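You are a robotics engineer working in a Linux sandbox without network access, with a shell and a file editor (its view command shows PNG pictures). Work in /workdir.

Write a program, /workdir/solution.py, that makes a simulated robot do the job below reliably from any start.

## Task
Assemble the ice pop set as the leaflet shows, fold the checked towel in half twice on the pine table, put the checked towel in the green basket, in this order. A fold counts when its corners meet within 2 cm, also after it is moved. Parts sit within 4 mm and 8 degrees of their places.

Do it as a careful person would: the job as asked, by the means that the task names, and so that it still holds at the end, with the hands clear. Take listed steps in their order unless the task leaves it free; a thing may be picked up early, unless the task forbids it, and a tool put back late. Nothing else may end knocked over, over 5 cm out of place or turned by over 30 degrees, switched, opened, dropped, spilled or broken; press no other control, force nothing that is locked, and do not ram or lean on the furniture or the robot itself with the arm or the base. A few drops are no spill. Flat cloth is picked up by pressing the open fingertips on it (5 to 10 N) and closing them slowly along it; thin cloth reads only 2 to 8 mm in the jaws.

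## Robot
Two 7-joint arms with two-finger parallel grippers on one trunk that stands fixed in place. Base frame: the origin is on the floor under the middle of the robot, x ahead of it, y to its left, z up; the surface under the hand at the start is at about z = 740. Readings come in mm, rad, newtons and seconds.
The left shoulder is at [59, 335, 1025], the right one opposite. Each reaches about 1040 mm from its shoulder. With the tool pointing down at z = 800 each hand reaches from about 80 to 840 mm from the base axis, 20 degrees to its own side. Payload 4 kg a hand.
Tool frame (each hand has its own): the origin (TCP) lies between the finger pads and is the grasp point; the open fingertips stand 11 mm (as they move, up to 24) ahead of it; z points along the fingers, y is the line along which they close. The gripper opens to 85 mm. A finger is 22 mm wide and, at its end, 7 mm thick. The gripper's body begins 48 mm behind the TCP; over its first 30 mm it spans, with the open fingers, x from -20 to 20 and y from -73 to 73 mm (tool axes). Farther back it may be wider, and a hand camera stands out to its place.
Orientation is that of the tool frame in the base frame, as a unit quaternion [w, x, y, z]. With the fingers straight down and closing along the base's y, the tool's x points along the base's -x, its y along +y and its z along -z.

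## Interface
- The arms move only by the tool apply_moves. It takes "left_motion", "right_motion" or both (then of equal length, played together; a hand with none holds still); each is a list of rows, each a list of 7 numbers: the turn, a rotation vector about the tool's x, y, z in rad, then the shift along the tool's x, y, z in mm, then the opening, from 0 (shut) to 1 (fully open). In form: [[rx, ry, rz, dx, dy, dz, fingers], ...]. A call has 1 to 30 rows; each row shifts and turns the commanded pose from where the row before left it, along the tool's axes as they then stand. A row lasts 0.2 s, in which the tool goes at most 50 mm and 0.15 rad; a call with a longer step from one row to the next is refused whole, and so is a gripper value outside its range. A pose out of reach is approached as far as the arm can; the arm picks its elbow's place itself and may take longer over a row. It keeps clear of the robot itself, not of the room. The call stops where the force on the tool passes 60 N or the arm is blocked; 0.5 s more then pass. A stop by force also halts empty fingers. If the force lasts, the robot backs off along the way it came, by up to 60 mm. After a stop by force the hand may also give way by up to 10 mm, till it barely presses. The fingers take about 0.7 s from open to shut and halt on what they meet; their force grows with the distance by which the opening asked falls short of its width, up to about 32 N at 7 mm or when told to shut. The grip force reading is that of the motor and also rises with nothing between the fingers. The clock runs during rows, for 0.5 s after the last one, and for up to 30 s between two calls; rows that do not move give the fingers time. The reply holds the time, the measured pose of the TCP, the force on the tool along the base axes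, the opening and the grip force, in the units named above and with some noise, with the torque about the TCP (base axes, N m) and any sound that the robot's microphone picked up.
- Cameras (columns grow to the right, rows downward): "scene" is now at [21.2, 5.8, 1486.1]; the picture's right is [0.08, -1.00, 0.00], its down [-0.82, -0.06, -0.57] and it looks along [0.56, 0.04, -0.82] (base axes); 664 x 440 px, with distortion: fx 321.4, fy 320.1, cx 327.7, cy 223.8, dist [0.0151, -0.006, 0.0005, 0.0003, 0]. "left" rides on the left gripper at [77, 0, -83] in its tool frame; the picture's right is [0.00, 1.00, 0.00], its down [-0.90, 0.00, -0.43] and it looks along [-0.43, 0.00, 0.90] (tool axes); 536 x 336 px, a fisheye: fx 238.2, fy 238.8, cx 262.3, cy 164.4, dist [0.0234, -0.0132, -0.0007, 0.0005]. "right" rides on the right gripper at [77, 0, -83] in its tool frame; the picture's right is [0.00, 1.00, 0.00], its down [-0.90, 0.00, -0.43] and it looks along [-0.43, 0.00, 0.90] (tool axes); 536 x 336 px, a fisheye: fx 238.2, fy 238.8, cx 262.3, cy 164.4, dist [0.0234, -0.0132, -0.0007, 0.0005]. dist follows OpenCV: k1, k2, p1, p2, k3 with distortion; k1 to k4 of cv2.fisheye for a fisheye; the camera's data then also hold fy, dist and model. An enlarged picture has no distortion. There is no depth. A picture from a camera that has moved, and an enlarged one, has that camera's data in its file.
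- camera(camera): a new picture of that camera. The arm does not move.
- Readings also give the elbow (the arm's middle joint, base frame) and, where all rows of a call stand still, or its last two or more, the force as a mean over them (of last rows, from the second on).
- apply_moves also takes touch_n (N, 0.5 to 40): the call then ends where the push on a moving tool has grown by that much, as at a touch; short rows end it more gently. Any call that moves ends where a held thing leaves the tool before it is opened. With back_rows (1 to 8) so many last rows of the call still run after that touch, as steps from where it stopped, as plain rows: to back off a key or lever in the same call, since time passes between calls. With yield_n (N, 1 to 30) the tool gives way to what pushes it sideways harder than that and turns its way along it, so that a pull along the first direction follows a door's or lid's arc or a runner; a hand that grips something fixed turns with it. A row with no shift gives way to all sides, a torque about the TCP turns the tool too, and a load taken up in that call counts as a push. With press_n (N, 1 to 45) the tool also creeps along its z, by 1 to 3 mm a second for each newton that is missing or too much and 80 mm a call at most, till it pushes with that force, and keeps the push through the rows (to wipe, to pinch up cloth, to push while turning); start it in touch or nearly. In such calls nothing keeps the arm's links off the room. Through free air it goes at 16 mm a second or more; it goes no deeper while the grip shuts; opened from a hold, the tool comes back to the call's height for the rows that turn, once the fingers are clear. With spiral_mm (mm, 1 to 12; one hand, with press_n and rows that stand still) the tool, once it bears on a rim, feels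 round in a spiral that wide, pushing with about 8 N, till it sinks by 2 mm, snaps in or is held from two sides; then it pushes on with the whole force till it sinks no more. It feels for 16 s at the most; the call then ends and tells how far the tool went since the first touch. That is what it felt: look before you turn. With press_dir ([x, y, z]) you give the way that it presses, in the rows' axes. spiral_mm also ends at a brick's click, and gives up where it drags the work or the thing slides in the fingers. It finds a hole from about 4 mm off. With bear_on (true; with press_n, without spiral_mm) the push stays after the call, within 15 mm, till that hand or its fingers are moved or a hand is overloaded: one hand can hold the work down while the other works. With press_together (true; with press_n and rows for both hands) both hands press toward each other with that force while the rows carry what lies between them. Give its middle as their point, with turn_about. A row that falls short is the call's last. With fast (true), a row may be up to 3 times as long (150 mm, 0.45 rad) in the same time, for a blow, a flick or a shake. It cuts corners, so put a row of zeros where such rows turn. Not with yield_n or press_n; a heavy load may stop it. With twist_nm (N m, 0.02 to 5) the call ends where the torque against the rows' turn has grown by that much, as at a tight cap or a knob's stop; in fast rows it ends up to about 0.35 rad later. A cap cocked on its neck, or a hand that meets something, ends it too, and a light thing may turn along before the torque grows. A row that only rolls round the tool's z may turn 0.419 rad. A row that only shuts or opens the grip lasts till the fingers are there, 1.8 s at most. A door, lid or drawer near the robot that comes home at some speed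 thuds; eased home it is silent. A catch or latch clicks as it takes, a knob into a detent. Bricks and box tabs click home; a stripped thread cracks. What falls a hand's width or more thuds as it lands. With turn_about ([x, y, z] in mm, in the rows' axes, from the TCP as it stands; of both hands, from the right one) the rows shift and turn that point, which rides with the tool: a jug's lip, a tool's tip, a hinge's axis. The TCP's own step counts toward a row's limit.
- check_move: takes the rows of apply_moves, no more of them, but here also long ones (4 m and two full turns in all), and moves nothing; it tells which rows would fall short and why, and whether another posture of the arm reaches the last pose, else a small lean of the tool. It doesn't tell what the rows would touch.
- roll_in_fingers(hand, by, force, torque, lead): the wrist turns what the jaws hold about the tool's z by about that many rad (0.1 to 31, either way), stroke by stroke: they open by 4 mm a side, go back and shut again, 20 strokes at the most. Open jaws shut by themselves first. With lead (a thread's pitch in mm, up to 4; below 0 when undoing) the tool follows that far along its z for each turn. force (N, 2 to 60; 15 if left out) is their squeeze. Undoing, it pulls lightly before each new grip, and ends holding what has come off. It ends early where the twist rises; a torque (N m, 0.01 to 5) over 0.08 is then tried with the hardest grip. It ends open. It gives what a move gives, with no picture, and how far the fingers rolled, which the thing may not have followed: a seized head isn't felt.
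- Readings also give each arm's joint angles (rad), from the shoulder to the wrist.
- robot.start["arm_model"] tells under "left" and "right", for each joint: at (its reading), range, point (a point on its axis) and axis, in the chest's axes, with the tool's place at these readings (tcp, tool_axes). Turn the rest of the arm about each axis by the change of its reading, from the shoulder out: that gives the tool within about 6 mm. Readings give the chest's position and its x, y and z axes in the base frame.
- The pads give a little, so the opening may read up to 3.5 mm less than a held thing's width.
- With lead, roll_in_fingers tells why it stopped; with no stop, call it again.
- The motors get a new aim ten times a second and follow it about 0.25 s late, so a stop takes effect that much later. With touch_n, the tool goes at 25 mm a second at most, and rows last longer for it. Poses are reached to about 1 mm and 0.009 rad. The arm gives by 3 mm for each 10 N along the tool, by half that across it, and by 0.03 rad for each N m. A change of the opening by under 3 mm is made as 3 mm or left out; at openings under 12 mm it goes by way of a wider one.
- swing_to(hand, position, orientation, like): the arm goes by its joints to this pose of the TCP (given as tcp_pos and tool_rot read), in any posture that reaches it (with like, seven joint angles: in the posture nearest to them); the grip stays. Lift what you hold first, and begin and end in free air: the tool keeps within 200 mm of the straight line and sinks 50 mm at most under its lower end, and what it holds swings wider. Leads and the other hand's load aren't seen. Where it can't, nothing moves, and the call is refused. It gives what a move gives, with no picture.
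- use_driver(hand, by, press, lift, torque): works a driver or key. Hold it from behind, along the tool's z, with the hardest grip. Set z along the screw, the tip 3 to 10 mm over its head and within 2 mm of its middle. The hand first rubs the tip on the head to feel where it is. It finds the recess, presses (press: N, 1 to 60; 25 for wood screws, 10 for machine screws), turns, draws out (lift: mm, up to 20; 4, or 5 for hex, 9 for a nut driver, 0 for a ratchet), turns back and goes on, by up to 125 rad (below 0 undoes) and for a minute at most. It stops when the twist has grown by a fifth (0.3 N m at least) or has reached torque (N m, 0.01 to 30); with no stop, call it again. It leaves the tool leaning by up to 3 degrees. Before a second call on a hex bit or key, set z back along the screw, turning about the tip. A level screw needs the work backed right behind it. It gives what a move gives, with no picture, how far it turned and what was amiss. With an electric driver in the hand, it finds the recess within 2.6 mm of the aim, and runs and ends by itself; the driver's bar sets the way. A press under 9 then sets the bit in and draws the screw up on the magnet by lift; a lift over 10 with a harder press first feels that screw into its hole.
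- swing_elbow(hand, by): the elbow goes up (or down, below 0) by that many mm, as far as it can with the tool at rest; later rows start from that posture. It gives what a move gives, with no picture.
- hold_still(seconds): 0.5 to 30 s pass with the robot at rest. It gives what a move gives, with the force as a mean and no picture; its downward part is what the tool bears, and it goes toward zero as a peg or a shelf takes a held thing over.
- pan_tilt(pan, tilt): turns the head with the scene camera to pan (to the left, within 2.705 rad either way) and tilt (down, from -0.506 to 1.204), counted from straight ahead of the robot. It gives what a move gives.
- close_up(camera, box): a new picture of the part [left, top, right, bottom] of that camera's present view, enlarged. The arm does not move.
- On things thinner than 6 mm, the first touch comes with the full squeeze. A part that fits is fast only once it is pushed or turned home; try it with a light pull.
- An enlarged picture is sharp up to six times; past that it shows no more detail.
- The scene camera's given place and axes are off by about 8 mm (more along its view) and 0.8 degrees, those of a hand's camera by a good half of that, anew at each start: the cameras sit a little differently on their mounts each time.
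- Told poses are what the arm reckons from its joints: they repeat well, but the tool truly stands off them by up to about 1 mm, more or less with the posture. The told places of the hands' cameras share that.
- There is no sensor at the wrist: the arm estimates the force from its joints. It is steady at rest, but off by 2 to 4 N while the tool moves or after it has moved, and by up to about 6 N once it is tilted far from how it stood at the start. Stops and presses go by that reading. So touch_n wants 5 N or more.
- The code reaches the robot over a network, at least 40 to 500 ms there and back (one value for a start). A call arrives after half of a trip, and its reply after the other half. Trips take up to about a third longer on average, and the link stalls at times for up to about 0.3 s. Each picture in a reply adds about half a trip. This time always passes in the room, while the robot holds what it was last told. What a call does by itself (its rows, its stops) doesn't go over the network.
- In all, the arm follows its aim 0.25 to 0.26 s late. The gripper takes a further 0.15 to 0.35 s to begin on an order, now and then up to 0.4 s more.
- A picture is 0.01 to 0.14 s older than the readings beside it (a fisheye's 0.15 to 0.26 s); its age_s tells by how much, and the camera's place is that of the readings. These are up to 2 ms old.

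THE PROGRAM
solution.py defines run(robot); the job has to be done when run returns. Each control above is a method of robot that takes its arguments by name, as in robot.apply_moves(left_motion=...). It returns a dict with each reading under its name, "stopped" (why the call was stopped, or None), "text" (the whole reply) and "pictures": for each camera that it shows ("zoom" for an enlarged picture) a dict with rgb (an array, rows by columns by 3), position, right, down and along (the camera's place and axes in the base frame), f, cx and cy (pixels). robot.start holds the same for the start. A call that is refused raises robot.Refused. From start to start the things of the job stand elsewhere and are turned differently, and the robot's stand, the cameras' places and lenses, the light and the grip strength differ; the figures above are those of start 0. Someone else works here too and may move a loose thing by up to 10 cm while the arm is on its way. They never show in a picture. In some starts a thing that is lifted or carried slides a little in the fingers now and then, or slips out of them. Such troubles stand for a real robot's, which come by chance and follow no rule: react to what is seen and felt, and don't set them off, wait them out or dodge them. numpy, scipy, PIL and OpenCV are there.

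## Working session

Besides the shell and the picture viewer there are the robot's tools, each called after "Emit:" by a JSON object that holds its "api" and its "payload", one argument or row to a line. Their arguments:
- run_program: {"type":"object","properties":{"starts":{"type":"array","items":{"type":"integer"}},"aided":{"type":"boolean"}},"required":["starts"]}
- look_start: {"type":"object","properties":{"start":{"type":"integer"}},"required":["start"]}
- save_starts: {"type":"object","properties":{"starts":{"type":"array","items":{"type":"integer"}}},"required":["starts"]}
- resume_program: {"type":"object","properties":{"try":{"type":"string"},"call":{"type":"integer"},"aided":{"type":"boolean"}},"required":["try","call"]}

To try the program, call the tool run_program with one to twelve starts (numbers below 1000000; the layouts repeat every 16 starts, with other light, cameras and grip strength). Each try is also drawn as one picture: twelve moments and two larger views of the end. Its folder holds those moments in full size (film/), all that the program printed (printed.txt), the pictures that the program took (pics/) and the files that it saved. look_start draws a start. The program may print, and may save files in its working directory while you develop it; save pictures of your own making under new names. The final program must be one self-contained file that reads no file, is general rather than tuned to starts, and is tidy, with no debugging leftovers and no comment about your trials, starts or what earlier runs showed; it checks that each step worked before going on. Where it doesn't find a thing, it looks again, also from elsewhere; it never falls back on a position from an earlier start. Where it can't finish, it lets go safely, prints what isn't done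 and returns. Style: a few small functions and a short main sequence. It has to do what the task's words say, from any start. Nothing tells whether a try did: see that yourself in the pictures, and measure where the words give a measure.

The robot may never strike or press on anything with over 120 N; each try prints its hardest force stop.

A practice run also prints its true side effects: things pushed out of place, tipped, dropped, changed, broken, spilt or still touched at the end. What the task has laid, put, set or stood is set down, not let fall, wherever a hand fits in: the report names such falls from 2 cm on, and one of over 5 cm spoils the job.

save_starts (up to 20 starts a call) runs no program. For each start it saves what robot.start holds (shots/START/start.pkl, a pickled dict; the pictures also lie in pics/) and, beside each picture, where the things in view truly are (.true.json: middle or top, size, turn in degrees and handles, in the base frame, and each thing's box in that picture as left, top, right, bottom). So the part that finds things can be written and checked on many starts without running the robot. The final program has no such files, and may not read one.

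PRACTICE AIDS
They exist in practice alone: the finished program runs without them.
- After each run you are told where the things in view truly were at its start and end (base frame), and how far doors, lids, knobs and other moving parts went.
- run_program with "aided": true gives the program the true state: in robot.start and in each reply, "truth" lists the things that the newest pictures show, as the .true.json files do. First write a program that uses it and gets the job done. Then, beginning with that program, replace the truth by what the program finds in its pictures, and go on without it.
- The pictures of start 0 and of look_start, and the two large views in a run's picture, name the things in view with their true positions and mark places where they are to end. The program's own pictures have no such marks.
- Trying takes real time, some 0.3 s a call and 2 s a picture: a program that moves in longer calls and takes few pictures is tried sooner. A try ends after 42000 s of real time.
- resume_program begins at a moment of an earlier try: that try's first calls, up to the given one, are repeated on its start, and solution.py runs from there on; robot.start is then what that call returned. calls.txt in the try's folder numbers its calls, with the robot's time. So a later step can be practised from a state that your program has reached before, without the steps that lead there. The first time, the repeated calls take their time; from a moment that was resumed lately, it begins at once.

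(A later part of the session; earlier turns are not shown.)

```bash
cd /workdir && sed -n 28,66p runs/012_start34/out.txt | cut -c1-190; grep -l "lower False" runs/01[12]_*/out.txt; grep -B3 -A3 "9.79" runs/01[12]_*/out.txt | cut -c1-200;  grep -h "lower True" runs/01[12]_*/out.txt | sed 's/.*d\[//; s/\].*//' | awk '{print $3}' | sort -n | awk '{a[NR]=$1} END{print a[1],a[int(NR*.1)],a[int(NR/2)],a[int(NR*.9)],a[NR-2],a[NR-1],a[NR]}'
```

```text
193 #59 measure mol 499,222,920 t1 s70 e-0.8,-1.3,0.2 T0 70/70/70/27/70/71
193 #59 held_part slid [-0.83  0.39 -1.83] [-1. -1. -0.]
199 #59 lower True d[-0.26 -0.32 -0.31] F[ 0.4 -0.4  3.4]
202 #59 put_down rac 404,127,740 t0 s64 e-0.6,-0.2,0.5 T0
202 #62 is_seated True mol 413,220,789 t5 s31 e-1.8,-4.1,1.1 T0 dev 3.0
209 #65 measure red 551,24,784 t0 s83 e-0.7,-0.6,0.3 T0 83
216 #65 pick_up True red seat 4 c0.0 0>0 w14:14.5 g19.1
220 #71 measure red 500,222,914 t0 s78 e-0.8,-1.9,1.0 T0 78/33/78/33/78/47
220 #71 held_part slid [ 0.26 -1.09 -1.71] [-0. -0.  0.]
227 #71 lower True d[ 0.14  0.33 -0.13] F[-0.2  0.9  4.4]
230 #71 put_down rac 404,127,740 t0 s59 e-0.6,0.1,0.5 T0
230 #74 is_seated True red 414,223,819 t0 s68 e-0.8,-0.9,1.1 T0 dev 0.7
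236 #77 measure ora 729,178,784 t1 s81 e-0.8,-0.6,0.4 T0 81
244 #77 pick_up True orange seat 5 c0.3 13>12 w14:14.5 g22.1
248 #83 measure ora 497,177,914 t1 s72 e-1.0,-1.8,-0.1 T1 72/40/72/33/72/41
248 #83 held_part slid [ 0.7  -0.18 -1.9 ] [-0.  0. -0.]
254 #83 lower True d[ 0.11  0.11 -1.13] F[ 0.7 -0.2  3. ]
257 #83 put_down rac 404,127,740 t0 s65 e-0.6,-0.4,0.5 T0
257 #86 is_seated True ora 415,177,818 t5 s64 e2.0,-1.2,0.4 T0 dev 2.8
268 #89 measure gre 604,89,770 t90 s75 e-1.2,-0.8,1.0 T90 75
276 #89 pick_up True green seat 6 c2.8 43>48 w14:14.5 g17.8
282 #95 measure gre 494,131,916 t1 s65 e-0.2,2.7,1.5 T0 65/63/66/64/66/28
282 #95 held_part slid [ 1.76 -1.79 -0.98] [ 0.  1. -0.]
289 #95 lower False d[ 0.34 -0.86  5.52] F[1.  0.7 1.9]
293 #101 measure gre 494,131,917 t1 s67 e-0.4,1.5,1.7 T1 67/63/67/63/67/38
293 #101 held_part slid [ 0.64  0.25 -0.64] [-0. -0.  0.]
299 #101 lower False d[-0.23 -0.67  6.85] F[ 1.2 -0.2  1.5]
303 #107 measure gre 494,131,917 t0 s64 e-0.3,2.5,1.5 T1 64/65/64/65/64/40
303 #107 held_part slid [-1.29 -0.59  0.1 ] [-0. -1.  0.]
310 #107 lower False d[ 0.9  -1.13  6.46] F[ 2.6 -0.5  2.4]
313 #113 measure gre 492,131,917 t1 s65 e-0.8,2.9,1.7 T2 65/62/66/62/65/34
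313 #113 held_part slid [-0.1   0.29 -0.68] [ 0. -1. -0.]
320 #113 lower False d[-0.15 -0.91  6.74] F[ 2.1 -0.6  2. ]
320 !! MISHAP in put_down the part would not go in
Traceback (most recent call last):
  File "solution.py", line 1084, in transfer
    goal = put_down(rig, bench, plan)
  File "solution.py", line 1168, in g
    try: r=f(*a,**k)
runs/011_start35/out.txt
runs/012_start34/out.txt
runs/011_start32/out.txt-51 #14 calibrate 0.23
runs/011_start32/out.txt:51 #14 take_stock filled [] rac 348,329,740 t0 s76 e-1.1,0.8,0.5 T0 | red 598,382,783 t1 s82 e-0.9,0.2,-0.9 T0 | ora 617,504,783 t1 s73 e-1.6,-0.3,-0.8 T0 | gre 641,215,783 t1
runs/011_start32/out.txt-82 #17 measure mol 565,309,789 t1 s56 e0.2,0.2,-0.9 T0 ends 0.56/0.56
runs/011_start32/out.txt-89 #17 pick_up True mold seat 3 c0.3 12>12 w33:33.2 g17.6
runs/011_start32/out.txt-94 #23 measure mol 355,286,883 t2 s52 e-0.7,-0.6,-0.8 T1 ends 0.52/0.48
--
runs/011_start35/out.txt-310 #134 measure mol 272,258,883 t1 s41 e2.0,-4.8,3.8 T9 ends 0.41/0.39
runs/011_start35/out.txt-310 #134 held_part slid [-1.26 -0.14  0.7 ] [-1. -1. -0.]
runs/011_start35/out.txt-  314.3 lower apply l [268.9 263.8 832. ] F [0.9, -1.8, 0.7] w 33.1 19.9 q [-0.2  0.4 -0.8  2.4  0.6  0.6  0.1] stopped in row 1 (left hand): the force on the tool changed by 
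runs/011_start35/out.txt:314 #134 lower False d[ 0.36 -0.32  9.79] F[ 0.9 -1.8  0.7]
runs/011_start35/out.txt-316 #140 measure mol 271,258,884 t0 s41 e2.6,-4.5,3.5 T8 ends 0.41/0.38
runs/011_start35/out.txt-316 #140 held_part slid [ 0.21 -0.09 -0.45] [ 0. -0. -0.]
runs/011_start35/out.txt-  319.9 lower apply l [268.9 265.8 832.2] F [0.3, -0.2, 1.0] w 33.1 19.9 q [-0.3  0.4 -0.8  2.4  0.6  0.6  0.1] stopped in row 1 (left hand): the force on the tool changed by 
--
runs/011_start36/out.txt-  check: left hand would fall short: row 11, 12, 13, 14, 15 (row 11: joint 1, 6 at its end (1 is at the shoulder); short by 7.0 mm and 0.052 rad; another posture of the arm re
runs/011_start36/out.txt-  57.4 survey swing l [ 520.3  131.  1108.6] F [-0.9, 0.6, -0.3] w 85.2 0.1 q [0.6 0.6 0.  0.9 0.3 1.8 1. ] 
runs/011_start36/out.txt-64 #14 calibrate 0.31
runs/011_start36/out.txt:64 #14 take_stock filled [] rac 360,258,740 t0 s79 e1.1,1.5,0.5 T0 | red 622,189,798 t1 s80 e-0.4,0.3,0.3 T0 | ora 622,313,798 t3 s68 e0.4,-0.3,-0.2 T0 | gre 684,250,783 t1 s8
runs/011_start36/out.txt:88 #17 measure mol 543,139,792 t0 s52 e-1.9,-0.8,2.3 T0 ends 0.52/0.44
runs/011_start36/out.txt-95 #17 pick_up True mold seat 3 c0.1 0>0 w33:33.2 g18.1
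runs/011_start36/out.txt-99 #23 measure mol 379,221,880 t1 s45 e1.3,0.1,-1.4 T0 ends 0.45/0.38
runs/011_start36/out.txt-99 #23 held_part slid [ 3.3  -0.28  3.24] [ 1.  1. -0.]
--
runs/011_start36/out.txt-  130.9 put_down apply l [364.6 261.  903.8] F [-2.0, -0.2, -1.8] w 32.5 17.9 q [-0.1  0.  -0.1  2.5 -0.9  0.3 -1.1] left hand out of reach, approached as far as the arm can: 
runs/011_start36/out.txt-131 !! MISHAP in put_down the left hand was stopped (out of reach)
runs/011_start36/out.txt-151 #47 is_seated True mol 377,218,789 t1 s47 e1.1,0.1,0.5 T0 dev 2.3
runs/011_start36/out.txt:151 #47 take_stock filled [3] rac 360,259,740 t0 s69 e0.8,2.2,0.5 T0 | red 622,189,798 t0 s79 e-0.2,0.2,-0.5 T0 | ora 622,313,798 t3 s68 e0.5,-0.4,-0.2 T0 | gre 684,250,783 t1
runs/011_start36/out.txt-172 #50 measure mol 476,132,791 t2 s54 e-0.1,0.3,1.5 T0 ends 0.54/0.46
runs/011_start36/out.txt-178 #50 pick_up True mold seat 2 c0.3 12>12 w33:32.9 g18.5
runs/011_start36/out.txt-183 #56 measure mol 365,266,882 t1 s38 e0.4,2.1,-0.4 T2 ends 0.38/0.31
--
runs/011_start36/out.txt-250 #77 is_seated True mol 354,309,789 t1 s43 e1.5,0.7,0.5 T0 dev 1.5
runs/011_start36/out.txt-250 #77 is_seated True mol 365,263,788 t0 s41 e1.4,0.2,0.4 T0 dev 1.7
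runs/011_start36/out.txt-250 #77 is_seated True mol 377,218,788 t1 s48 e1.2,0.4,0.4 T0 dev 2.1
runs/011_start36/out.txt:250 #77 take_stock filled [1, 2, 3] rac 360,259,740 t0 s63 e1.1,1.3,0.5 T0 | red 622,189,798 t1 s78 e-0.5,0.1,0.5 T0 | ora 623,313,798 t3 s66 e0.6,-0.2,-0.0 T0 | gre 684,250,7
runs/011_start36/out.txt-277 #80 measure mol 424,293,755 t89 s68 e0.7,0.8,-0.9 T89 ends 0.68/0.53
runs/011_start36/out.txt-284 #80 pick_up True mold seat None c3.1 18>8 w33:33.5 g18.4
runs/011_start36/out.txt-289 #83 measure mol 501,160,862 t89 s60 e1.4,0.4,-1.6 T89 ends 0.60/0.47
--
runs/011_start41/out.txt-70 #14 calibrate 0.21
runs/011_start41/out.txt:70 #14 take_stock filled [] rac 296,291,740 t0 s71 e-0.6,1.8,0.5 T0 | red 631,145,784 t1 s71 e-0.7,1.0,0.0 T0 | ora 709,358,763 t116 s71 e-0.2,-0.1,-0.5 T115 | gre 509,205,769
runs/011_start41/out.txt-100 #17 measure mol 649,231,780 t0 s71 e0.6,0.4,-0.2 T0 ends 0.71/0.61
runs/011_start41/out.txt-108 #17 pick_up True mold seat 3 c0.6 11>12 w33:32.4 g17.5
runs/011_start41/out.txt-116 #23 measure mol 299,248,887 t2 s52 e-0.2,-0.4,-1.1 T1 ends 0.52/0.49
--
runs/012_start33/out.txt-252 #74 is_seated True pur 313,261,818 t1 s63 e-0.8,-1.6,0.0 T0 dev 0.6
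runs/012_start33/out.txt-260 #77 measure red 627,204,784 t0 s78 e-0.4,-0.8,-0.1 T0 78
runs/012_start33/out.txt-268 #77 pick_up True red seat 4 c0.5 13>12 w14:14.3 g27.1
runs/012_start33/out.txt:273 #83 measure red 392,398,913 t1 s79 e-0.4,-1.0,-0.8 T0 79/79/79/78/79/79
runs/012_start33/out.txt-273 #83 held_part slid [ 0.7  -0.88 -1.37] [-0.  1.  0.]
runs/012_start33/out.txt-282 #83 lower True d[ 0.28  0.12 -1.95] F[1.4 1.  1.2]
runs/012_start33/out.txt-285 #83 put_down rac 305,303,740 t0 s53 e-1.0,-0.6,0.5 T0
runs/012_start33/out.txt-285 #86 is_seated True red 306,400,818 t1 s59 e-1.0,-1.2,-0.3 T0 dev 1.0
runs/012_start33/out.txt-295 #89 measure gre 640,114,784 t1 s72 e0.1,0.0,-0.2 T0 72
runs/012_start33/out.txt-303 #89 pick_up True green seat 6 c0.6 12>12 w14:14.3 g22.4
runs/012_start33/out.txt:309 #95 measure gre 396,306,914 t0 s79 e-1.0,-1.1,-0.2 T1 79/39/79/79/79/73
runs/012_start33/out.txt-309 #95 held_part slid [-0.47 -1.35 -1.83] [ 0. -0. -0.]
runs/012_start33/out.txt-318 #95 lower True d[ 0.14 -0.85 -1.51] F[ 1.6 -0.4  1.9]
runs/012_start33/out.txt-321 #95 put_down rac 305,303,740 t0 s49 e-1.1,-0.6,0.5 T0
--
runs/012_start34/out.txt-63 #14 calibrate 0.30
runs/012_start34/out.txt-63 #14 is_seated False mol 409,131,791 t3 s15 e-162.8,-37.5,0.9 T0 dev 3.0
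runs/012_start34/out.txt-63 #14 is_seated False mol 411,175,787 t4 s16 e-160.6,7.1,-2.5 T0 dev 2.0
runs/012_start34/out.txt:63 #14 take_stock filled [] rac 404,127,740 t0 s76 e-2.4,1.3,0.5 T0 | red 551,25,785 t0 s71 e-1.0,0.3,1.3 T0 | ora 730,180,784 t1 s78 e-0.2,0.7,0.4 T0 | gre 604,91,771 t90 s80
runs/012_start34/out.txt-92 #17 measure mol 571,167,790 t0 s66 e-0.8,-0.6,0.3 T0 66/52
runs/012_start34/out.txt-100 #17 pick_up True mold seat 3 c0.0 1>0 w33:32.3 g17.3
runs/012_start34/out.txt-104 #23 measure mol 493,84,918 t1 s60 e-1.4,-1.8,0.3 T1 60/60/60/22/60/60
--
runs/012_start40/out.txt-153 #47 lower True d[-1.19 -0.38 -2.3 ] F[1.4 0.6 2.2]
runs/012_start40/out.txt-156 #47 put_down rac 378,358,740 t0 s52 e0.4,0.6,0.5 T0
runs/012_start40/out.txt-156 #50 is_seated True mol 381,407,788 t1 s51 e0.6,-0.3,-0.4 T0 dev 1.2
runs/012_start40/out.txt:164 #53 measure mol 602,210,756 t89 s79 e0.5,0.3,-0.3 T89 79/59
runs/012_start40/out.txt-171 #53 pick_up True mold seat 0 c3.1 31>60 w33:32.4 g19.2
runs/012_start40/out.txt-177 #59 measure mol 461,455,922 t1 s65 e0.0,0.3,-0.9 T1 65/65/65/66/65/37
runs/012_start40/out.txt-177 #59 held_part slid [ 0.58 -0.2  -0.17] [ 0. -1. -0.]
--
runs/012_start42/out.txt-76 #14 calibrate 0.21
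runs/012_start42/out.txt:76 #14 take_stock filled [] rac 363,213,740 t0 s77 e-0.2,1.3,0.5 T0 | red 651,100,784 t1 s79 e-0.5,0.8,0.2 T0 | ora 668,353,783 t1 s68 e0.5,0.4,-0.6 T0 | gre 461,91,784 t2 s77
runs/012_start42/out.txt-106 #17 measure mol 473,260,790 t0 s63 e0.2,0.6,0.0 T0 63/50
runs/012_start42/out.txt-119 #17 pick_up True mold seat 3 c0.0 0>0 w33:32.4 g5.7
runs/012_start42/out.txt-123 #23 measure mol 458,172,917 t1 s60 e0.7,-0.3,-0.6 T0 60/60/60/60/60/60
--
runs/012_start42/out.txt-202 #47 lower True d[0.46 0.92 0.33] F[-0.1 -1.2  3.5]
runs/012_start42/out.txt-206 #47 put_down rac 363,213,740 t0 s61 e0.2,0.6,0.5 T0
runs/012_start42/out.txt-206 #50 is_seated True mol 365,263,789 t2 s47 e0.5,-0.7,1.4 T0 dev 1.5
runs/012_start42/out.txt:214 #53 measure mol 482,319,790 t0 s61 e0.3,0.6,-0.1 T0 61/48
runs/012_start42/out.txt-224 #53 pick_up True mold seat 0 c0.4 12>12 w33:33.2 g20.8
runs/012_start42/out.txt-229 #59 measure mol 445,308,917 t1 s70 e0.4,0.2,0.4 T0 70/70/70/70/70/70
runs/012_start42/out.txt-229 #59 held_part slid [-0.34 -0.14  0.58] [ 0.  1. -0.]
--
runs/012_start43/out.txt-52 #14 calibrate 0.23
runs/012_start43/out.txt:52 #14 take_stock filled [] rac 273,320,740 t0 s70 e-2.5,0.6,0.5 T0 | red 586,153,785 t0 s82 e-0.8,0.6,0.8 T0 | ora 388,416,769 t89 s68 e-0.9,-0.5,0.3 T90 | gre 546,244,760 t9
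runs/012_start43/out.txt-81 #17 measure mol 465,173,781 t0 s60 e-0.6,-0.6,0.9 T0 60/54
runs/012_start43/out.txt-88 #17 pick_up True mold seat 3 c0.7 24>24 w33:32.3 g17.8
runs/012_start43/out.txt-92 #23 measure mol 362,276,917 t1 s53 e-0.7,-0.6,0.3 T0 53/53/53/53/52/32
--
runs/012_start43/out.txt-122 #35 lower True d[-0.38 -0.82 -0.26] F[ 2.3 -0.1  1.1]
runs/012_start43/out.txt-124 #35 put_down rac 275,319,740 t0 s50 e-0.4,0.4,0.5 T0
runs/012_start43/out.txt-124 #38 is_seated True mol 281,323,789 t1 s52 e-0.5,-0.7,1.4 T0 dev 1.5
runs/012_start43/out.txt:130 #41 measure mol 462,409,792 t2 s66 e-0.6,-0.3,1.6 T0 66/58
runs/012_start43/out.txt-136 #41 pick_up True mold seat 1 c0.9 24>24 w33:32.8 g18.1
runs/012_start43/out.txt-139 #47 measure mol 368,369,918 t2 s73 e-1.1,-1.5,1.5 T1 73/73/73/73/73/73
runs/012_start43/out.txt-139 #47 held_part slid [ 0.27 -0.02  0.79] [-0.  2.  0.]
--
runs/012_start43/out.txt-355 #119 take_stock filled [7, 5, 4, 3, 2, 1, 0] rac 273,321,740 t0 s54 e-2.5,0.3,0.5 T0 | gre 319,440,764 t115 s75 e-1.0,0.8,0.8 T115 | fun 381,258,776 t1 s64 e-0.6,-0.4,-0.4
runs/012_start43/out.txt-378 #122 measure gre 319,438,764 t115 s74 e-0.8,-0.7,1.2 T115 74
runs/012_start43/out.txt-385 #122 pick_up True green seat None c2.0 19>21 w14:14.7 g27.9
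runs/012_start43/out.txt:389 #125 measure gre 512,378,930 t77 s79 e-0.6,-1.0,0.9 T78 79/79/79/79/79/79
runs/012_start43/out.txt-389 #125 held_part slid [0.06 0.65 1.17] [-0. -1.  0.]
runs/012_start43/out.txt-393 #125 lower True d[ 0.04  1.14 -1.15] F[-0.9  1.1  0.9]
runs/012_start43/out.txt-396 #125 put_down rac 273,321,740 t0 s54 e-2.5,0.3,0.5 T0
--
runs/012_start44/out.txt-51 #14 calibrate 0.37
runs/012_start44/out.txt:51 #14 take_stock filled [] rac 305,299,740 t0 s63 e-0.8,0.9,0.5 T0 | red 573,290,797 t1 s79 e1.1,0.6,-0.8 T0 | ora 499,290,769 t90 s69 e0.9,0.0,-0.4 T90 | gre 635,386,783 t1 
runs/012_start44/out.txt-82 #17 measure mol 552,208,789 t1 s66 e2.3,0.6,-1.2 T0 66/58
runs/012_start44/out.txt-89 #17 pick_up True mold seat 3 c0.5 12>12 w33:32.8 g20.4
runs/012_start44/out.txt-93 #23 measure mol 397,258,917 t1 s47 e1.0,-0.3,-1.5 T1 47/40/47/38/45/42
--
runs/012_start46/out.txt-183 #59 lower True d[-0.77  0.87 -0.09] F[0.7 1.7 3.1]
runs/012_start46/out.txt-186 #59 put_down rac 378,343,740 t0 s52 e-2.0,0.9,0.5 T0
runs/012_start46/out.txt-186 #62 is_seated True mol 367,440,788 t2 s40 e0.1,1.5,0.3 T0 dev 1.1
runs/012_start46/out.txt:192 #65 measure pur 615,429,796 t6 s68 e-0.5,1.2,-1.7 T7 68
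runs/012_start46/out.txt-199 #65 pick_up True purple seat 7 c0.1 5>0 w14:14.5 g38.3
runs/012_start46/out.txt-203 #71 measure pur 474,304,913 t4 s76 e-0.7,0.6,0.1 T3 76/76/76/39/76/76
runs/012_start46/out.txt-203 #71 held_part slid [ 2.52  0.63 -0.91] [-1.  3. -0.]
--
runs/012_start47/out.txt-59 #14 calibrate 0.26
runs/012_start47/out.txt-59 #14 is_seated False mol 455,337,791 t2 s16 e-144.1,177.6,0.8 T0 dev 4.1
runs/012_start47/out.txt:59 #14 take_stock filled [] rac 414,252,740 t0 s73 e0.2,0.5,0.5 T0 | red 539,172,769 t91 s86 e0.5,-0.1,-0.5 T90 | ora 656,140,771 t90 s49 e0.3,0.3,2.1 T90 | gre 586,84,783 t0 
runs/012_start47/out.txt:90 #17 measure mol 600,159,790 t0 s77 e1.0,-0.3,-0.3 T0 77/59
runs/012_start47/out.txt-97 #17 pick_up True mold seat 3 c0.0 1>0 w33:33.1 g17.3
runs/012_start47/out.txt-100 #23 measure mol 489,210,918 t0 s69 e0.9,-0.8,-0.4 T0 69/69/69/69/69/69
runs/012_start47/out.txt-100 #23 held_part slid [-0.7  -0.87  0.01] [-0.  0.  0.]
--
runs/012_start47/out.txt-182 #62 is_seated True mol 455,337,788 t2 s40 e0.7,-1.8,0.5 T0 dev 1.6
runs/012_start47/out.txt-190 #65 measure gre 587,84,784 t0 s72 e1.3,0.1,0.5 T0 72
runs/012_start47/out.txt-196 #65 pick_up True green seat 6 c0.0 0>0 w14:14.4 g22.1
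runs/012_start47/out.txt:199 #71 measure gre 507,252,912 t1 s79 e0.7,-0.4,-0.8 T0 79/79/79/79/79/79
runs/012_start47/out.txt-199 #71 held_part slid [-1.26 -0.32 -1.01] [ 1.  0. -0.]
runs/012_start47/out.txt-205 #71 lower True d[ 1.17 -0.33 -2.52] F[ 0.8 -0.3  2.3]
runs/012_start47/out.txt-208 #71 put_down rac 415,251,740 t0 s44 e0.7,-0.8,0.5 T0
-3.76 -2.04 -1.1 0.33 1.85 2.23 2.42
```

```bash
cd /workdir && grep -H "MISHAP" runs/01[12]_*/out.txt | cut -c6-110; for d in runs/012_*; do grep -oh "rac [0-9]*,[0-9]*" $d/out.txt | sed -n '1p;$p' | tr '\n' ' '; echo; done; grep -H "pick_up False" runs/01[12]_*/out.txt | cut -c6-100
```

```text
011_start35/out.txt:105 !! MISHAP in transfer the mold part does not sit right
011_start35/out.txt:172 !! MISHAP in put_down the part would not go in
011_start35/out.txt:248 !! MISHAP in transfer the mold part does not sit right
011_start35/out.txt:332 !! MISHAP in put_down the part would not go in
011_start35/out.txt:593 !! MISHAP in put_down the part would not go in
011_start35/out.txt:616 !! MISHAP in take_stock the rack was not seen
011_start35/out.txt:636 !! MISHAP in take_stock the rack was not seen
011_start36/out.txt:131 !! MISHAP in put_down the left hand was stopped (out of reach)
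011_start36/out.txt:217 !! MISHAP in transfer no part for the next step was found or could be gripped
011_start45/out.txt:145 !! MISHAP in put_down the left hand was stopped (stopped in row 14 (left hand): t
011_start45/out.txt:171 !! MISHAP in take_stock the rack was not seen
011_start45/out.txt:195 !! MISHAP in take_stock the rack was not seen
011_start45/out.txt:218 !! MISHAP in take_stock the rack was not seen
011_start45/out.txt:242 !! MISHAP in take_stock the rack was not seen
011_start45/out.txt:266 !! MISHAP in take_stock the rack was not seen
011_start45/out.txt:289 !! MISHAP in take_stock the rack was not seen
011_start45/out.txt:313 !! MISHAP in take_stock the rack was not seen
011_start45/out.txt:336 !! MISHAP in take_stock the rack was not seen
011_start45/out.txt:360 !! MISHAP in take_stock the rack was not seen
011_start45/out.txt:384 !! MISHAP in take_stock the rack was not seen
011_start45/out.txt:407 !! MISHAP in take_stock the rack was not seen
012_start34/out.txt:320 !! MISHAP in put_down the part would not go in
012_start37/out.txt:318 !! MISHAP in put_down the left hand was stopped (stopped in row 13 (left hand): t
012_start40/out.txt:291 !! MISHAP in put_down the left hand was stopped (stopped in row 14 (left hand): t
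012_start40/out.txt:414 !! MISHAP in put_down the left hand was stopped (stopped in row 19 (left hand): t
012_start43/out.txt:279 !! MISHAP in put_down the left hand was stopped (stopped in row 16 (left hand): t
012_start43/out.txt:296 !! MISHAP in transfer no part for the next step was found or could be gripped
012_start43/out.txt:326 !! MISHAP in transfer no part for the next step was found or could be gripped
012_start51/out.txt:282 !! MISHAP in pick_up the green part is no longer there
rac 305,303 rac 305,304 
rac 404,127 rac 404,127 
rac 314,306 rac 314,306 
rac 303,283 rac 304,284 
rac 378,358 rac 379,358 
rac 363,213 rac 363,213 
rac 273,320 rac 274,321 
rac 305,299 rac 306,299 
rac 379,344 rac 378,343 
rac 414,252 rac 413,251 
rac 263,205 rac 263,205 
rac 318,228 rac 318,227 
012_start40/out.txt:364 #119 pick_up False orange seat 5 c2.1 24>48 w14:26.5 g0.1
012_start47/out.txt:314 #110 pick_up False orange seat 5 c1.3 44>24 w14:26.1 g0.0
```

```bash
cd /workdir && cat src/d_calib.py src/f_find.py
```

```text
# ---------------------------------------------------------------- correcting the cameras

def table_grid(low, high, pitch, z=TABLE + 1):
    x, y = np.meshgrid(*[np.arange(a, b, pitch) for a, b in zip(low, high)], indexing="ij")
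    return np.stack([x, y, np.full(x.shape, z)], axis=-1)


def matched_marks(views, half, search, pitch=1.25):
    """Pixels (marks x views x 2, NaN if not found) of well-textured spots on the table."""
    grid = table_grid((180, -580), (880, 640), pitch)
    half, search = int(half / pitch), int(search / pitch)
    plans, steepness = [], []
    for view in views:
        plan = np.log(view.read(view.rgb[..., 1].astype(np.float32), grid) + 10)
        plans.append(cv2.GaussianBlur(plan, (0, 0), 1) - cv2.GaussianBlur(plan, (0, 0), 8))
        steep = (unit(view.eye - grid)[..., 2] * view.shows(grid)).astype(np.float32)
        steepness.append(cv2.erode(steep, np.ones((2 * (half + search) + 1,) * 2), borderValue=0))
    best = np.argmax(steepness, axis=0)
    texture = np.take_along_axis(np.array([cv2.cornerMinEigenVal(p, 9) for p in plans]), best[None], 0)[0]
    usable = (np.sum(np.array(steepness) > 0.45, axis=0) > 2) & (texture > 3e-6)
    peaks = np.argwhere(usable & (texture == ndimage.maximum_filter(texture * usable, 17)))
    pixels = np.full((len(peaks), len(views), 2), np.nan)
    for n, (i, j) in enumerate(peaks):
        patch = plans[best[i, j]][i - half:i + half + 1, j - half:j + half + 1]
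        for k, view in enumerate(views):
            if steepness[k][i, j] < 0.45:
                continue
            r = half + search
            score = cv2.matchTemplate(plans[k][i - r:i + r + 1, j - r:j + r + 1], patch, cv2.TM_CCOEFF_NORMED)
            a, b = np.unravel_index(score.argmax(), score.shape)
            if score[a, b] > 0.6 and 0 < min(a, b) and max(a, b) < 2 * search:
                shift = [a + summit(*score[a - 1:a + 2, b]), b + summit(*score[a, b - 1:b + 2]), search]
                pixels[n, k] = view.project(grid[i, j] + (np.array(shift) - search) * pitch)
    return pixels[np.isfinite(pixels[..., 0]).sum(axis=1) > 2]


def summit(before, at, after):
    """Where the parabola through three neighbouring values peaks, from the middle one."""
    return 0.5 * (before - after) / np.minimum(before - 2 * at + after, -1e-9)


def head_offset(views):
    """The shift that lays the towel's outline in the head's pictures on that in the hands' pictures.

    Its checks repeat, so marks on them could be matched a whole check off.
    """
    grid, plans = table_grid((100, -680), (800, 300), 4), []
    for group in ([v for v in views if v.camera != "scene"], [v for v in views if v.camera == "scene"]):
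        red = sum(view.read(view.likeness("towel"), grid) * view.shows(grid) for view in group)
        plans.append(ndimage.uniform_filter(red / np.maximum(sum(view.shows(grid) for view in group), 1), 10))
    score = cv2.matchTemplate(np.float32(plans[0]), np.float32(plans[1][16:-16, 16:-16]), cv2.TM_CCOEFF_NORMED)
    return 4.0 * (np.array(np.unravel_index(score.argmax(), score.shape)) - 16)


def calibrate(views, error):
    """Corrects error (six numbers a camera) so that the views agree on the marks on the table.

    Returns by how much they typically still miss each other.
    """
    cameras = sorted({view.camera for view in views})
    expected = np.tile([6.0, 6.0, 6.0, 0.01, 0.01, 0.01], len(cameras))

    def adopt(guess):
        error.update(zip(cameras, (guess * expected).reshape(-1, 6)))
        for view in views:
            view.correct(error[view.camera])

    def misses(guess, pixels, weight):
        adopt(guess)
        eyes = np.array([view.eye for view in views])
        rays = np.stack([view.rays(pixels[:, k]) for k, view in enumerate(views)], axis=1)
        across = np.eye(3) - rays[..., :, None] * rays[..., None, :]
        level = 0.02 * np.outer(UP, UP)
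        matrix = np.einsum("nk,nkij->nij", weight, across) + level + 1e-6 * np.eye(3)
        target = np.einsum("nk,nkij,kj->ni", weight, across, eyes) + level @ UP * (TABLE + 1)
        marks = np.linalg.solve(matrix, target[..., None])[..., 0]
        return np.einsum("nkij,nkj->nki", across, marks[:, None] - eyes), marks[:, 2] - TABLE - 1

    def cost(guess, pixels, weight, flat):
        miss, height = misses(guess, pixels, weight)
        return np.concatenate([(miss * np.sqrt(weight)[..., None]).ravel(), 0.3 * flat * height, guess])

    guess = np.zeros(len(expected))
    adopt(guess)
    for half, search, scales in ((45, 26, (8, 5, 3)), (45, 18, (5, 3, 2)), (16, 8, (2, 1, 0.7)), (14, 5, (0.7, 0.5))):
        if search > 10:
            guess.reshape(-1, 6)[cameras.index("scene"), :2] += head_offset(views) / expected[:2]
            adopt(guess)
        pixels = matched_marks(views, half, search)
        found = np.isfinite(pixels[..., 0])
        pixels, weight = np.nan_to_num(pixels), found.astype(float)
        for scale in scales:
            miss, height = misses(guess, pixels, weight)
            weight = found / (1 + (norm(miss) / scale) ** 2) ** 2 + 1e-4 * found
            flat = 1 / (1 + (height / (2 * scale)) ** 2)
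            guess = least_squares(cost, guess, args=(pixels, weight, flat), max_nfev=4).x
        adopt(guess)
    return np.median(norm(misses(guess, pixels, weight)[0])[found])


# ---------------------------------------------------------------- finding the parts

AREA = np.array([[190.0, -200.0, TABLE + 2], [900.0, 680.0, TABLE + 150]])
VOXEL = 4.0


def votes(views, kind, points):
    """The mean likeness of the points over the views that show them."""
    shown = [view.shows(points) for view in views]
    total = sum(view.read(view.likeness(kind), points) * s for view, s in zip(views, shown))
    return total / np.maximum(sum(shown), 2.5)


@cache
def template(kind):
    """Points spread along the inside of a part, and points in a shell around it."""
    rings = np.concatenate([piece[::len(RING)] for piece in SHAPES[kind]])
    k = np.arange(120)
    height = np.linspace(rings[0, 2] + 1, rings[-1, 2] - 1, len(k))
    radius, around = np.interp(height, rings[:, 2], rings[:, 0]), heading(2.39996 * k)
    inside = around * (0.6 * radius)[:, None] + UP * height[:, None]
    widest = rings[np.argmax(rings[:, 0])]
    brim = RING * (widest[0] - 4) + UP * widest[2]
    shell = around * (ndimage.maximum_filter(radius, 9) + 7)[:, None] + UP * height[:, None]
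    ends = [RING[::3] * r + UP * (h + 8 * np.sign(h)) for r, _, h in rings[[0, -1]]]
    return np.concatenate([inside, brim]), np.concatenate([shell, *ends])


def directions(count):
    k = np.arange(count) + 0.5
    z = 1 - 2 * k / count
    return heading(2.39996 * k) * np.sqrt(1 - z * z)[:, None] + UP * z[:, None]


def upright_frame(axis):
    return frame(axis, [0.6, 0.8, 0.01])


def guesses(volume, kind):
    """The poses at which the part's template best matches the volume, best first."""
    inside, shell = template(kind)
    blobs = ndimage.gaussian_filter(volume, 2.2, mode="constant") - ndimage.gaussian_filter(volume, (7, 7, 2.2))
    blobs *= np.indices(volume.shape).sum(axis=0) % 2
    blobs /= ndimage.maximum_filter(blobs, 15) + 0.1
    cells = np.column_stack(np.unravel_index(np.argsort(-blobs, axis=None)[:2500], volume.shape))
    padded = np.pad(volume, 20)
    padded[:, :, :19] = -1
    strides = np.array(padded.strides) // padded.itemsize
    middle, frames = bulk(kind), upright_frame(directions(160))

    def mean(points, R):
        offsets = np.rint((points - middle) @ R.T / VOXEL).astype(int) @ strides
        return padded.ravel()[((cells + 20) @ strides)[:, None] + offsets]

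    scores = np.array([mean(inside, R).mean(axis=1) - 0.7 * mean(shell, R).clip(0).mean(axis=1) for R in frames])
    for n in np.argsort(-scores.max(axis=0)):
        R = frames[np.argmax(scores[:, n])]
        yield Thing(kind, AREA[0] + cells[n] * VOXEL - R @ middle, R)


def apart(a, b, by):
    """Whether the middle of a is farther than that from the axis of b."""
    offset = (a.p - b.p) @ b.R
    return norm(offset - UP * np.clip(offset[2], -35, 35)) > by


def bulk(kind):
    """Where a part is thickest, in its own frame."""
    return UP * {"mold": 0.0, "funnel": -14.0}.get(kind, 11.0)


def pointed(thing, axis):
    """The part turned about its bulk so that it points along axis."""
    R = upright_frame(axis)
    return Thing(thing.kind, thing.at(bulk(thing.kind)) - R @ bulk(thing.kind), R)


def best_fit(guess, views, others):
    """The best fit from the guess, the guess end for end, and the guess upright."""
    part = fit(guess, views, others)
    if part.seen < 0.15:
        return part
    axes = [-part.axis, UP, *(directions(12) if part.kind == "funnel" else [])]
    fits = [part, *[fit(pointed(part, axis), views, others) for axis in axes]]
    return fit(max(fits, key=lambda thing: thing.seen), views, others, FINE)


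def find_parts(views, kind, wanted, others):
    """Up to that many parts of one kind, apart from those among the others."""
    cells = np.moveaxis(np.mgrid[tuple(slice(a, b, VOXEL) for a, b in AREA.T)], 0, -1).astype(np.float32)
    volume = ramp(votes(views, kind, cells), 0.5 if kind == "mold" else 0.25, 1.0) ** 1.5
    known, found, tried = [thing for thing in others if thing.kind == kind], [], []
    for guess in guesses(volume, kind):
        if all(apart(guess, thing, 24) for thing in known + found) and all(apart(guess, t, 14) for t in tried):
            tried.append(guess)
            part = best_fit(guess, views, [*others, *found])
            on_rack = any(t.kind == "rack" and norm((t.p - part.p)[:2]) < 130 for t in others)
            rests = -5 < np.concatenate(part.pieces())[:, 2].min() - TABLE < (100 if on_rack else 40)
            if part.seen > 0.35 and rests and all(apart(part, thing, 24) for thing in known + found):
                found.append(part)
            if sum(thing.seen > 0.6 for thing in found) >= wanted or len(tried) > 8 * wanted + 8:
                break
    return sorted(found, key=lambda thing: -thing.seen)[:wanted]


def best_matches(grid, maps, patterns, reach, angles):
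    """The poses on the table at which the patterns, functions of x and y, match the maps; best first."""
    pitch = norm(grid[1, 0] - grid[0, 0])
    side = np.arange(-(reach // pitch), reach // pitch + 1) * pitch
    x, y = np.meshgrid(side, side, indexing="ij")
    scores = np.zeros((len(angles), *grid.shape[:2]), np.float32)
    for score, angle in zip(scores, angles):
        kernels = patterns(x * np.cos(angle) + y * np.sin(angle), y * np.cos(angle) - x * np.sin(angle))
        score += sum(cv2.filter2D(m.astype(np.float32), -1, k) for m, k in zip(maps, kernels))
    best = scores.max(axis=0)
    peaks = np.argwhere(best == ndimage.maximum_filter(best, int(100 / pitch)))
    for i, j in sorted(peaks, key=lambda cell: -best[tuple(cell)]):
        yield np.append(grid[i, j, :2], TABLE), turn(UP * angles[scores[:, i, j].argmax()])


def rectangle(x, y, half_length, half_width, surround=1.0):
    """A pattern that adds up what is inside a rectangle, less what is just around it."""
    beyond = np.maximum(abs(x) - half_length, abs(y) - half_width)
    inside, around = beyond < 0, (beyond > 2) & (beyond < 18)
    return inside / inside.sum() - surround * around / around.sum()


def find_rack(views):
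    """The rack, or None. Its coloured dots tell its ends apart."""
    def dots(rack):
        return sum(votes(views, colour, rack.at([socket + DOT]))[0] for colour, socket in zip(STICKS, SOCKETS))

    grid = table_grid(AREA[0][:2], AREA[1][:2], VOXEL, TABLE + 8)
    matches = best_matches(grid, [votes(views, "rack", grid)], lambda x, y: [rectangle(x, y, 120, 32, 1.4)],
                           150, np.arange(0, np.pi, 0.05))
    racks = [max((fit(Thing("rack", p, R * [end, end, 1]), views) for end in (1, -1)), key=dots)
             for p, R in islice(matches, 4)]
    rack = max(racks, key=lambda rack: rack.seen + 0.15 * dots(rack))
    return rack if dots(rack) > 0.4 and rack.seen > 0.25 else None


def find_board(views):
    """The drying board: yellower than the table, with dark holes at the tops of its pegs."""
    def median(kind, z):
        grid = table_grid(AREA[0][:2], AREA[1][:2], 3, z)
        values = np.ma.array([view.read(view.likeness(kind), grid) for view in views],
                             mask=[~view.shows(grid) for view in views])
        return grid, np.ma.median(values, axis=0).filled(0)

    def patterns(x, y):
        pegs = sum(np.exp(-((x - a) ** 2 + (y - b) ** 2) / 12) for a, b, _ in PEGS)
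        return rectangle(x, y, 120, 95), 3 * pegs / pegs.sum()

    grid, tone = median("wood tone", TABLE + 10)
    wood = median("clutter", TABLE + 10)[1] < 0.1
    yellower = np.clip((np.median(tone[wood & (tone > 0)]) - tone) / 0.12, -1, 1) * wood
    maps = [yellower, median("hole", TABLE + 61)[1]]
    return Thing("board", *next(best_matches(grid, maps, patterns, 180, np.arange(0, 2 * np.pi, 0.035))))


def find_clutter(views, things, board):
    """Points on whatever else stands on the table: tub, clothespins, basket and leaflet."""
    cells = np.moveaxis(np.mgrid[board.p[0] - 180:1000:5, -420:740:5, TABLE + 7:TABLE + 53:5], 0, -1)
    foreign, white, count = np.zeros((3, *cells.shape[:3]))
    for view in views:
        known = np.zeros(view.rgb.shape[:2], np.uint8)
        for piece in view.hands + [piece for thing in things for piece in thing.pieces()]:
            if ((piece - view.eye) @ view.axes[:, 2]).min() > 5:
                cv2.fillConvexPoly(known, cv2.convexHull(np.int32(view.project(piece))), 1)
        shown = view.shows(cells) & (view.read(cv2.dilate(known, np.ones((7, 7))), cells) == 0)
        foreign += shown * view.read(ndimage.grey_closing(view.likeness("clutter"), 5), cells)
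        white += shown * view.read(ndimage.grey_closing(view.likeness("rack"), 15), cells)
        count += shown
    solid = ndimage.binary_opening((count > 2) & (foreign > 0.85 * count), np.ones((3, 3, 1)))
    solid = np.logical_and.accumulate(solid, axis=2)
    tall = (solid & (white > 0.7 * count) & (cells[..., 0] > board.p[0]))[..., -1]
    tall = ndimage.binary_opening(tall, np.ones((5, 5)))
    wall = cells[tall & ~ndimage.binary_erosion(tall)][::2, -1]
    leaning = [wall + [0.3 * rise, 0, rise] for rise in range(0, 230, 10)]
    return np.concatenate([cells[solid & ~ndimage.binary_erosion(solid, border_value=1)],
                           cells[::2, ::2, -1][solid[::2, ::2, -1]], *leaning])
```

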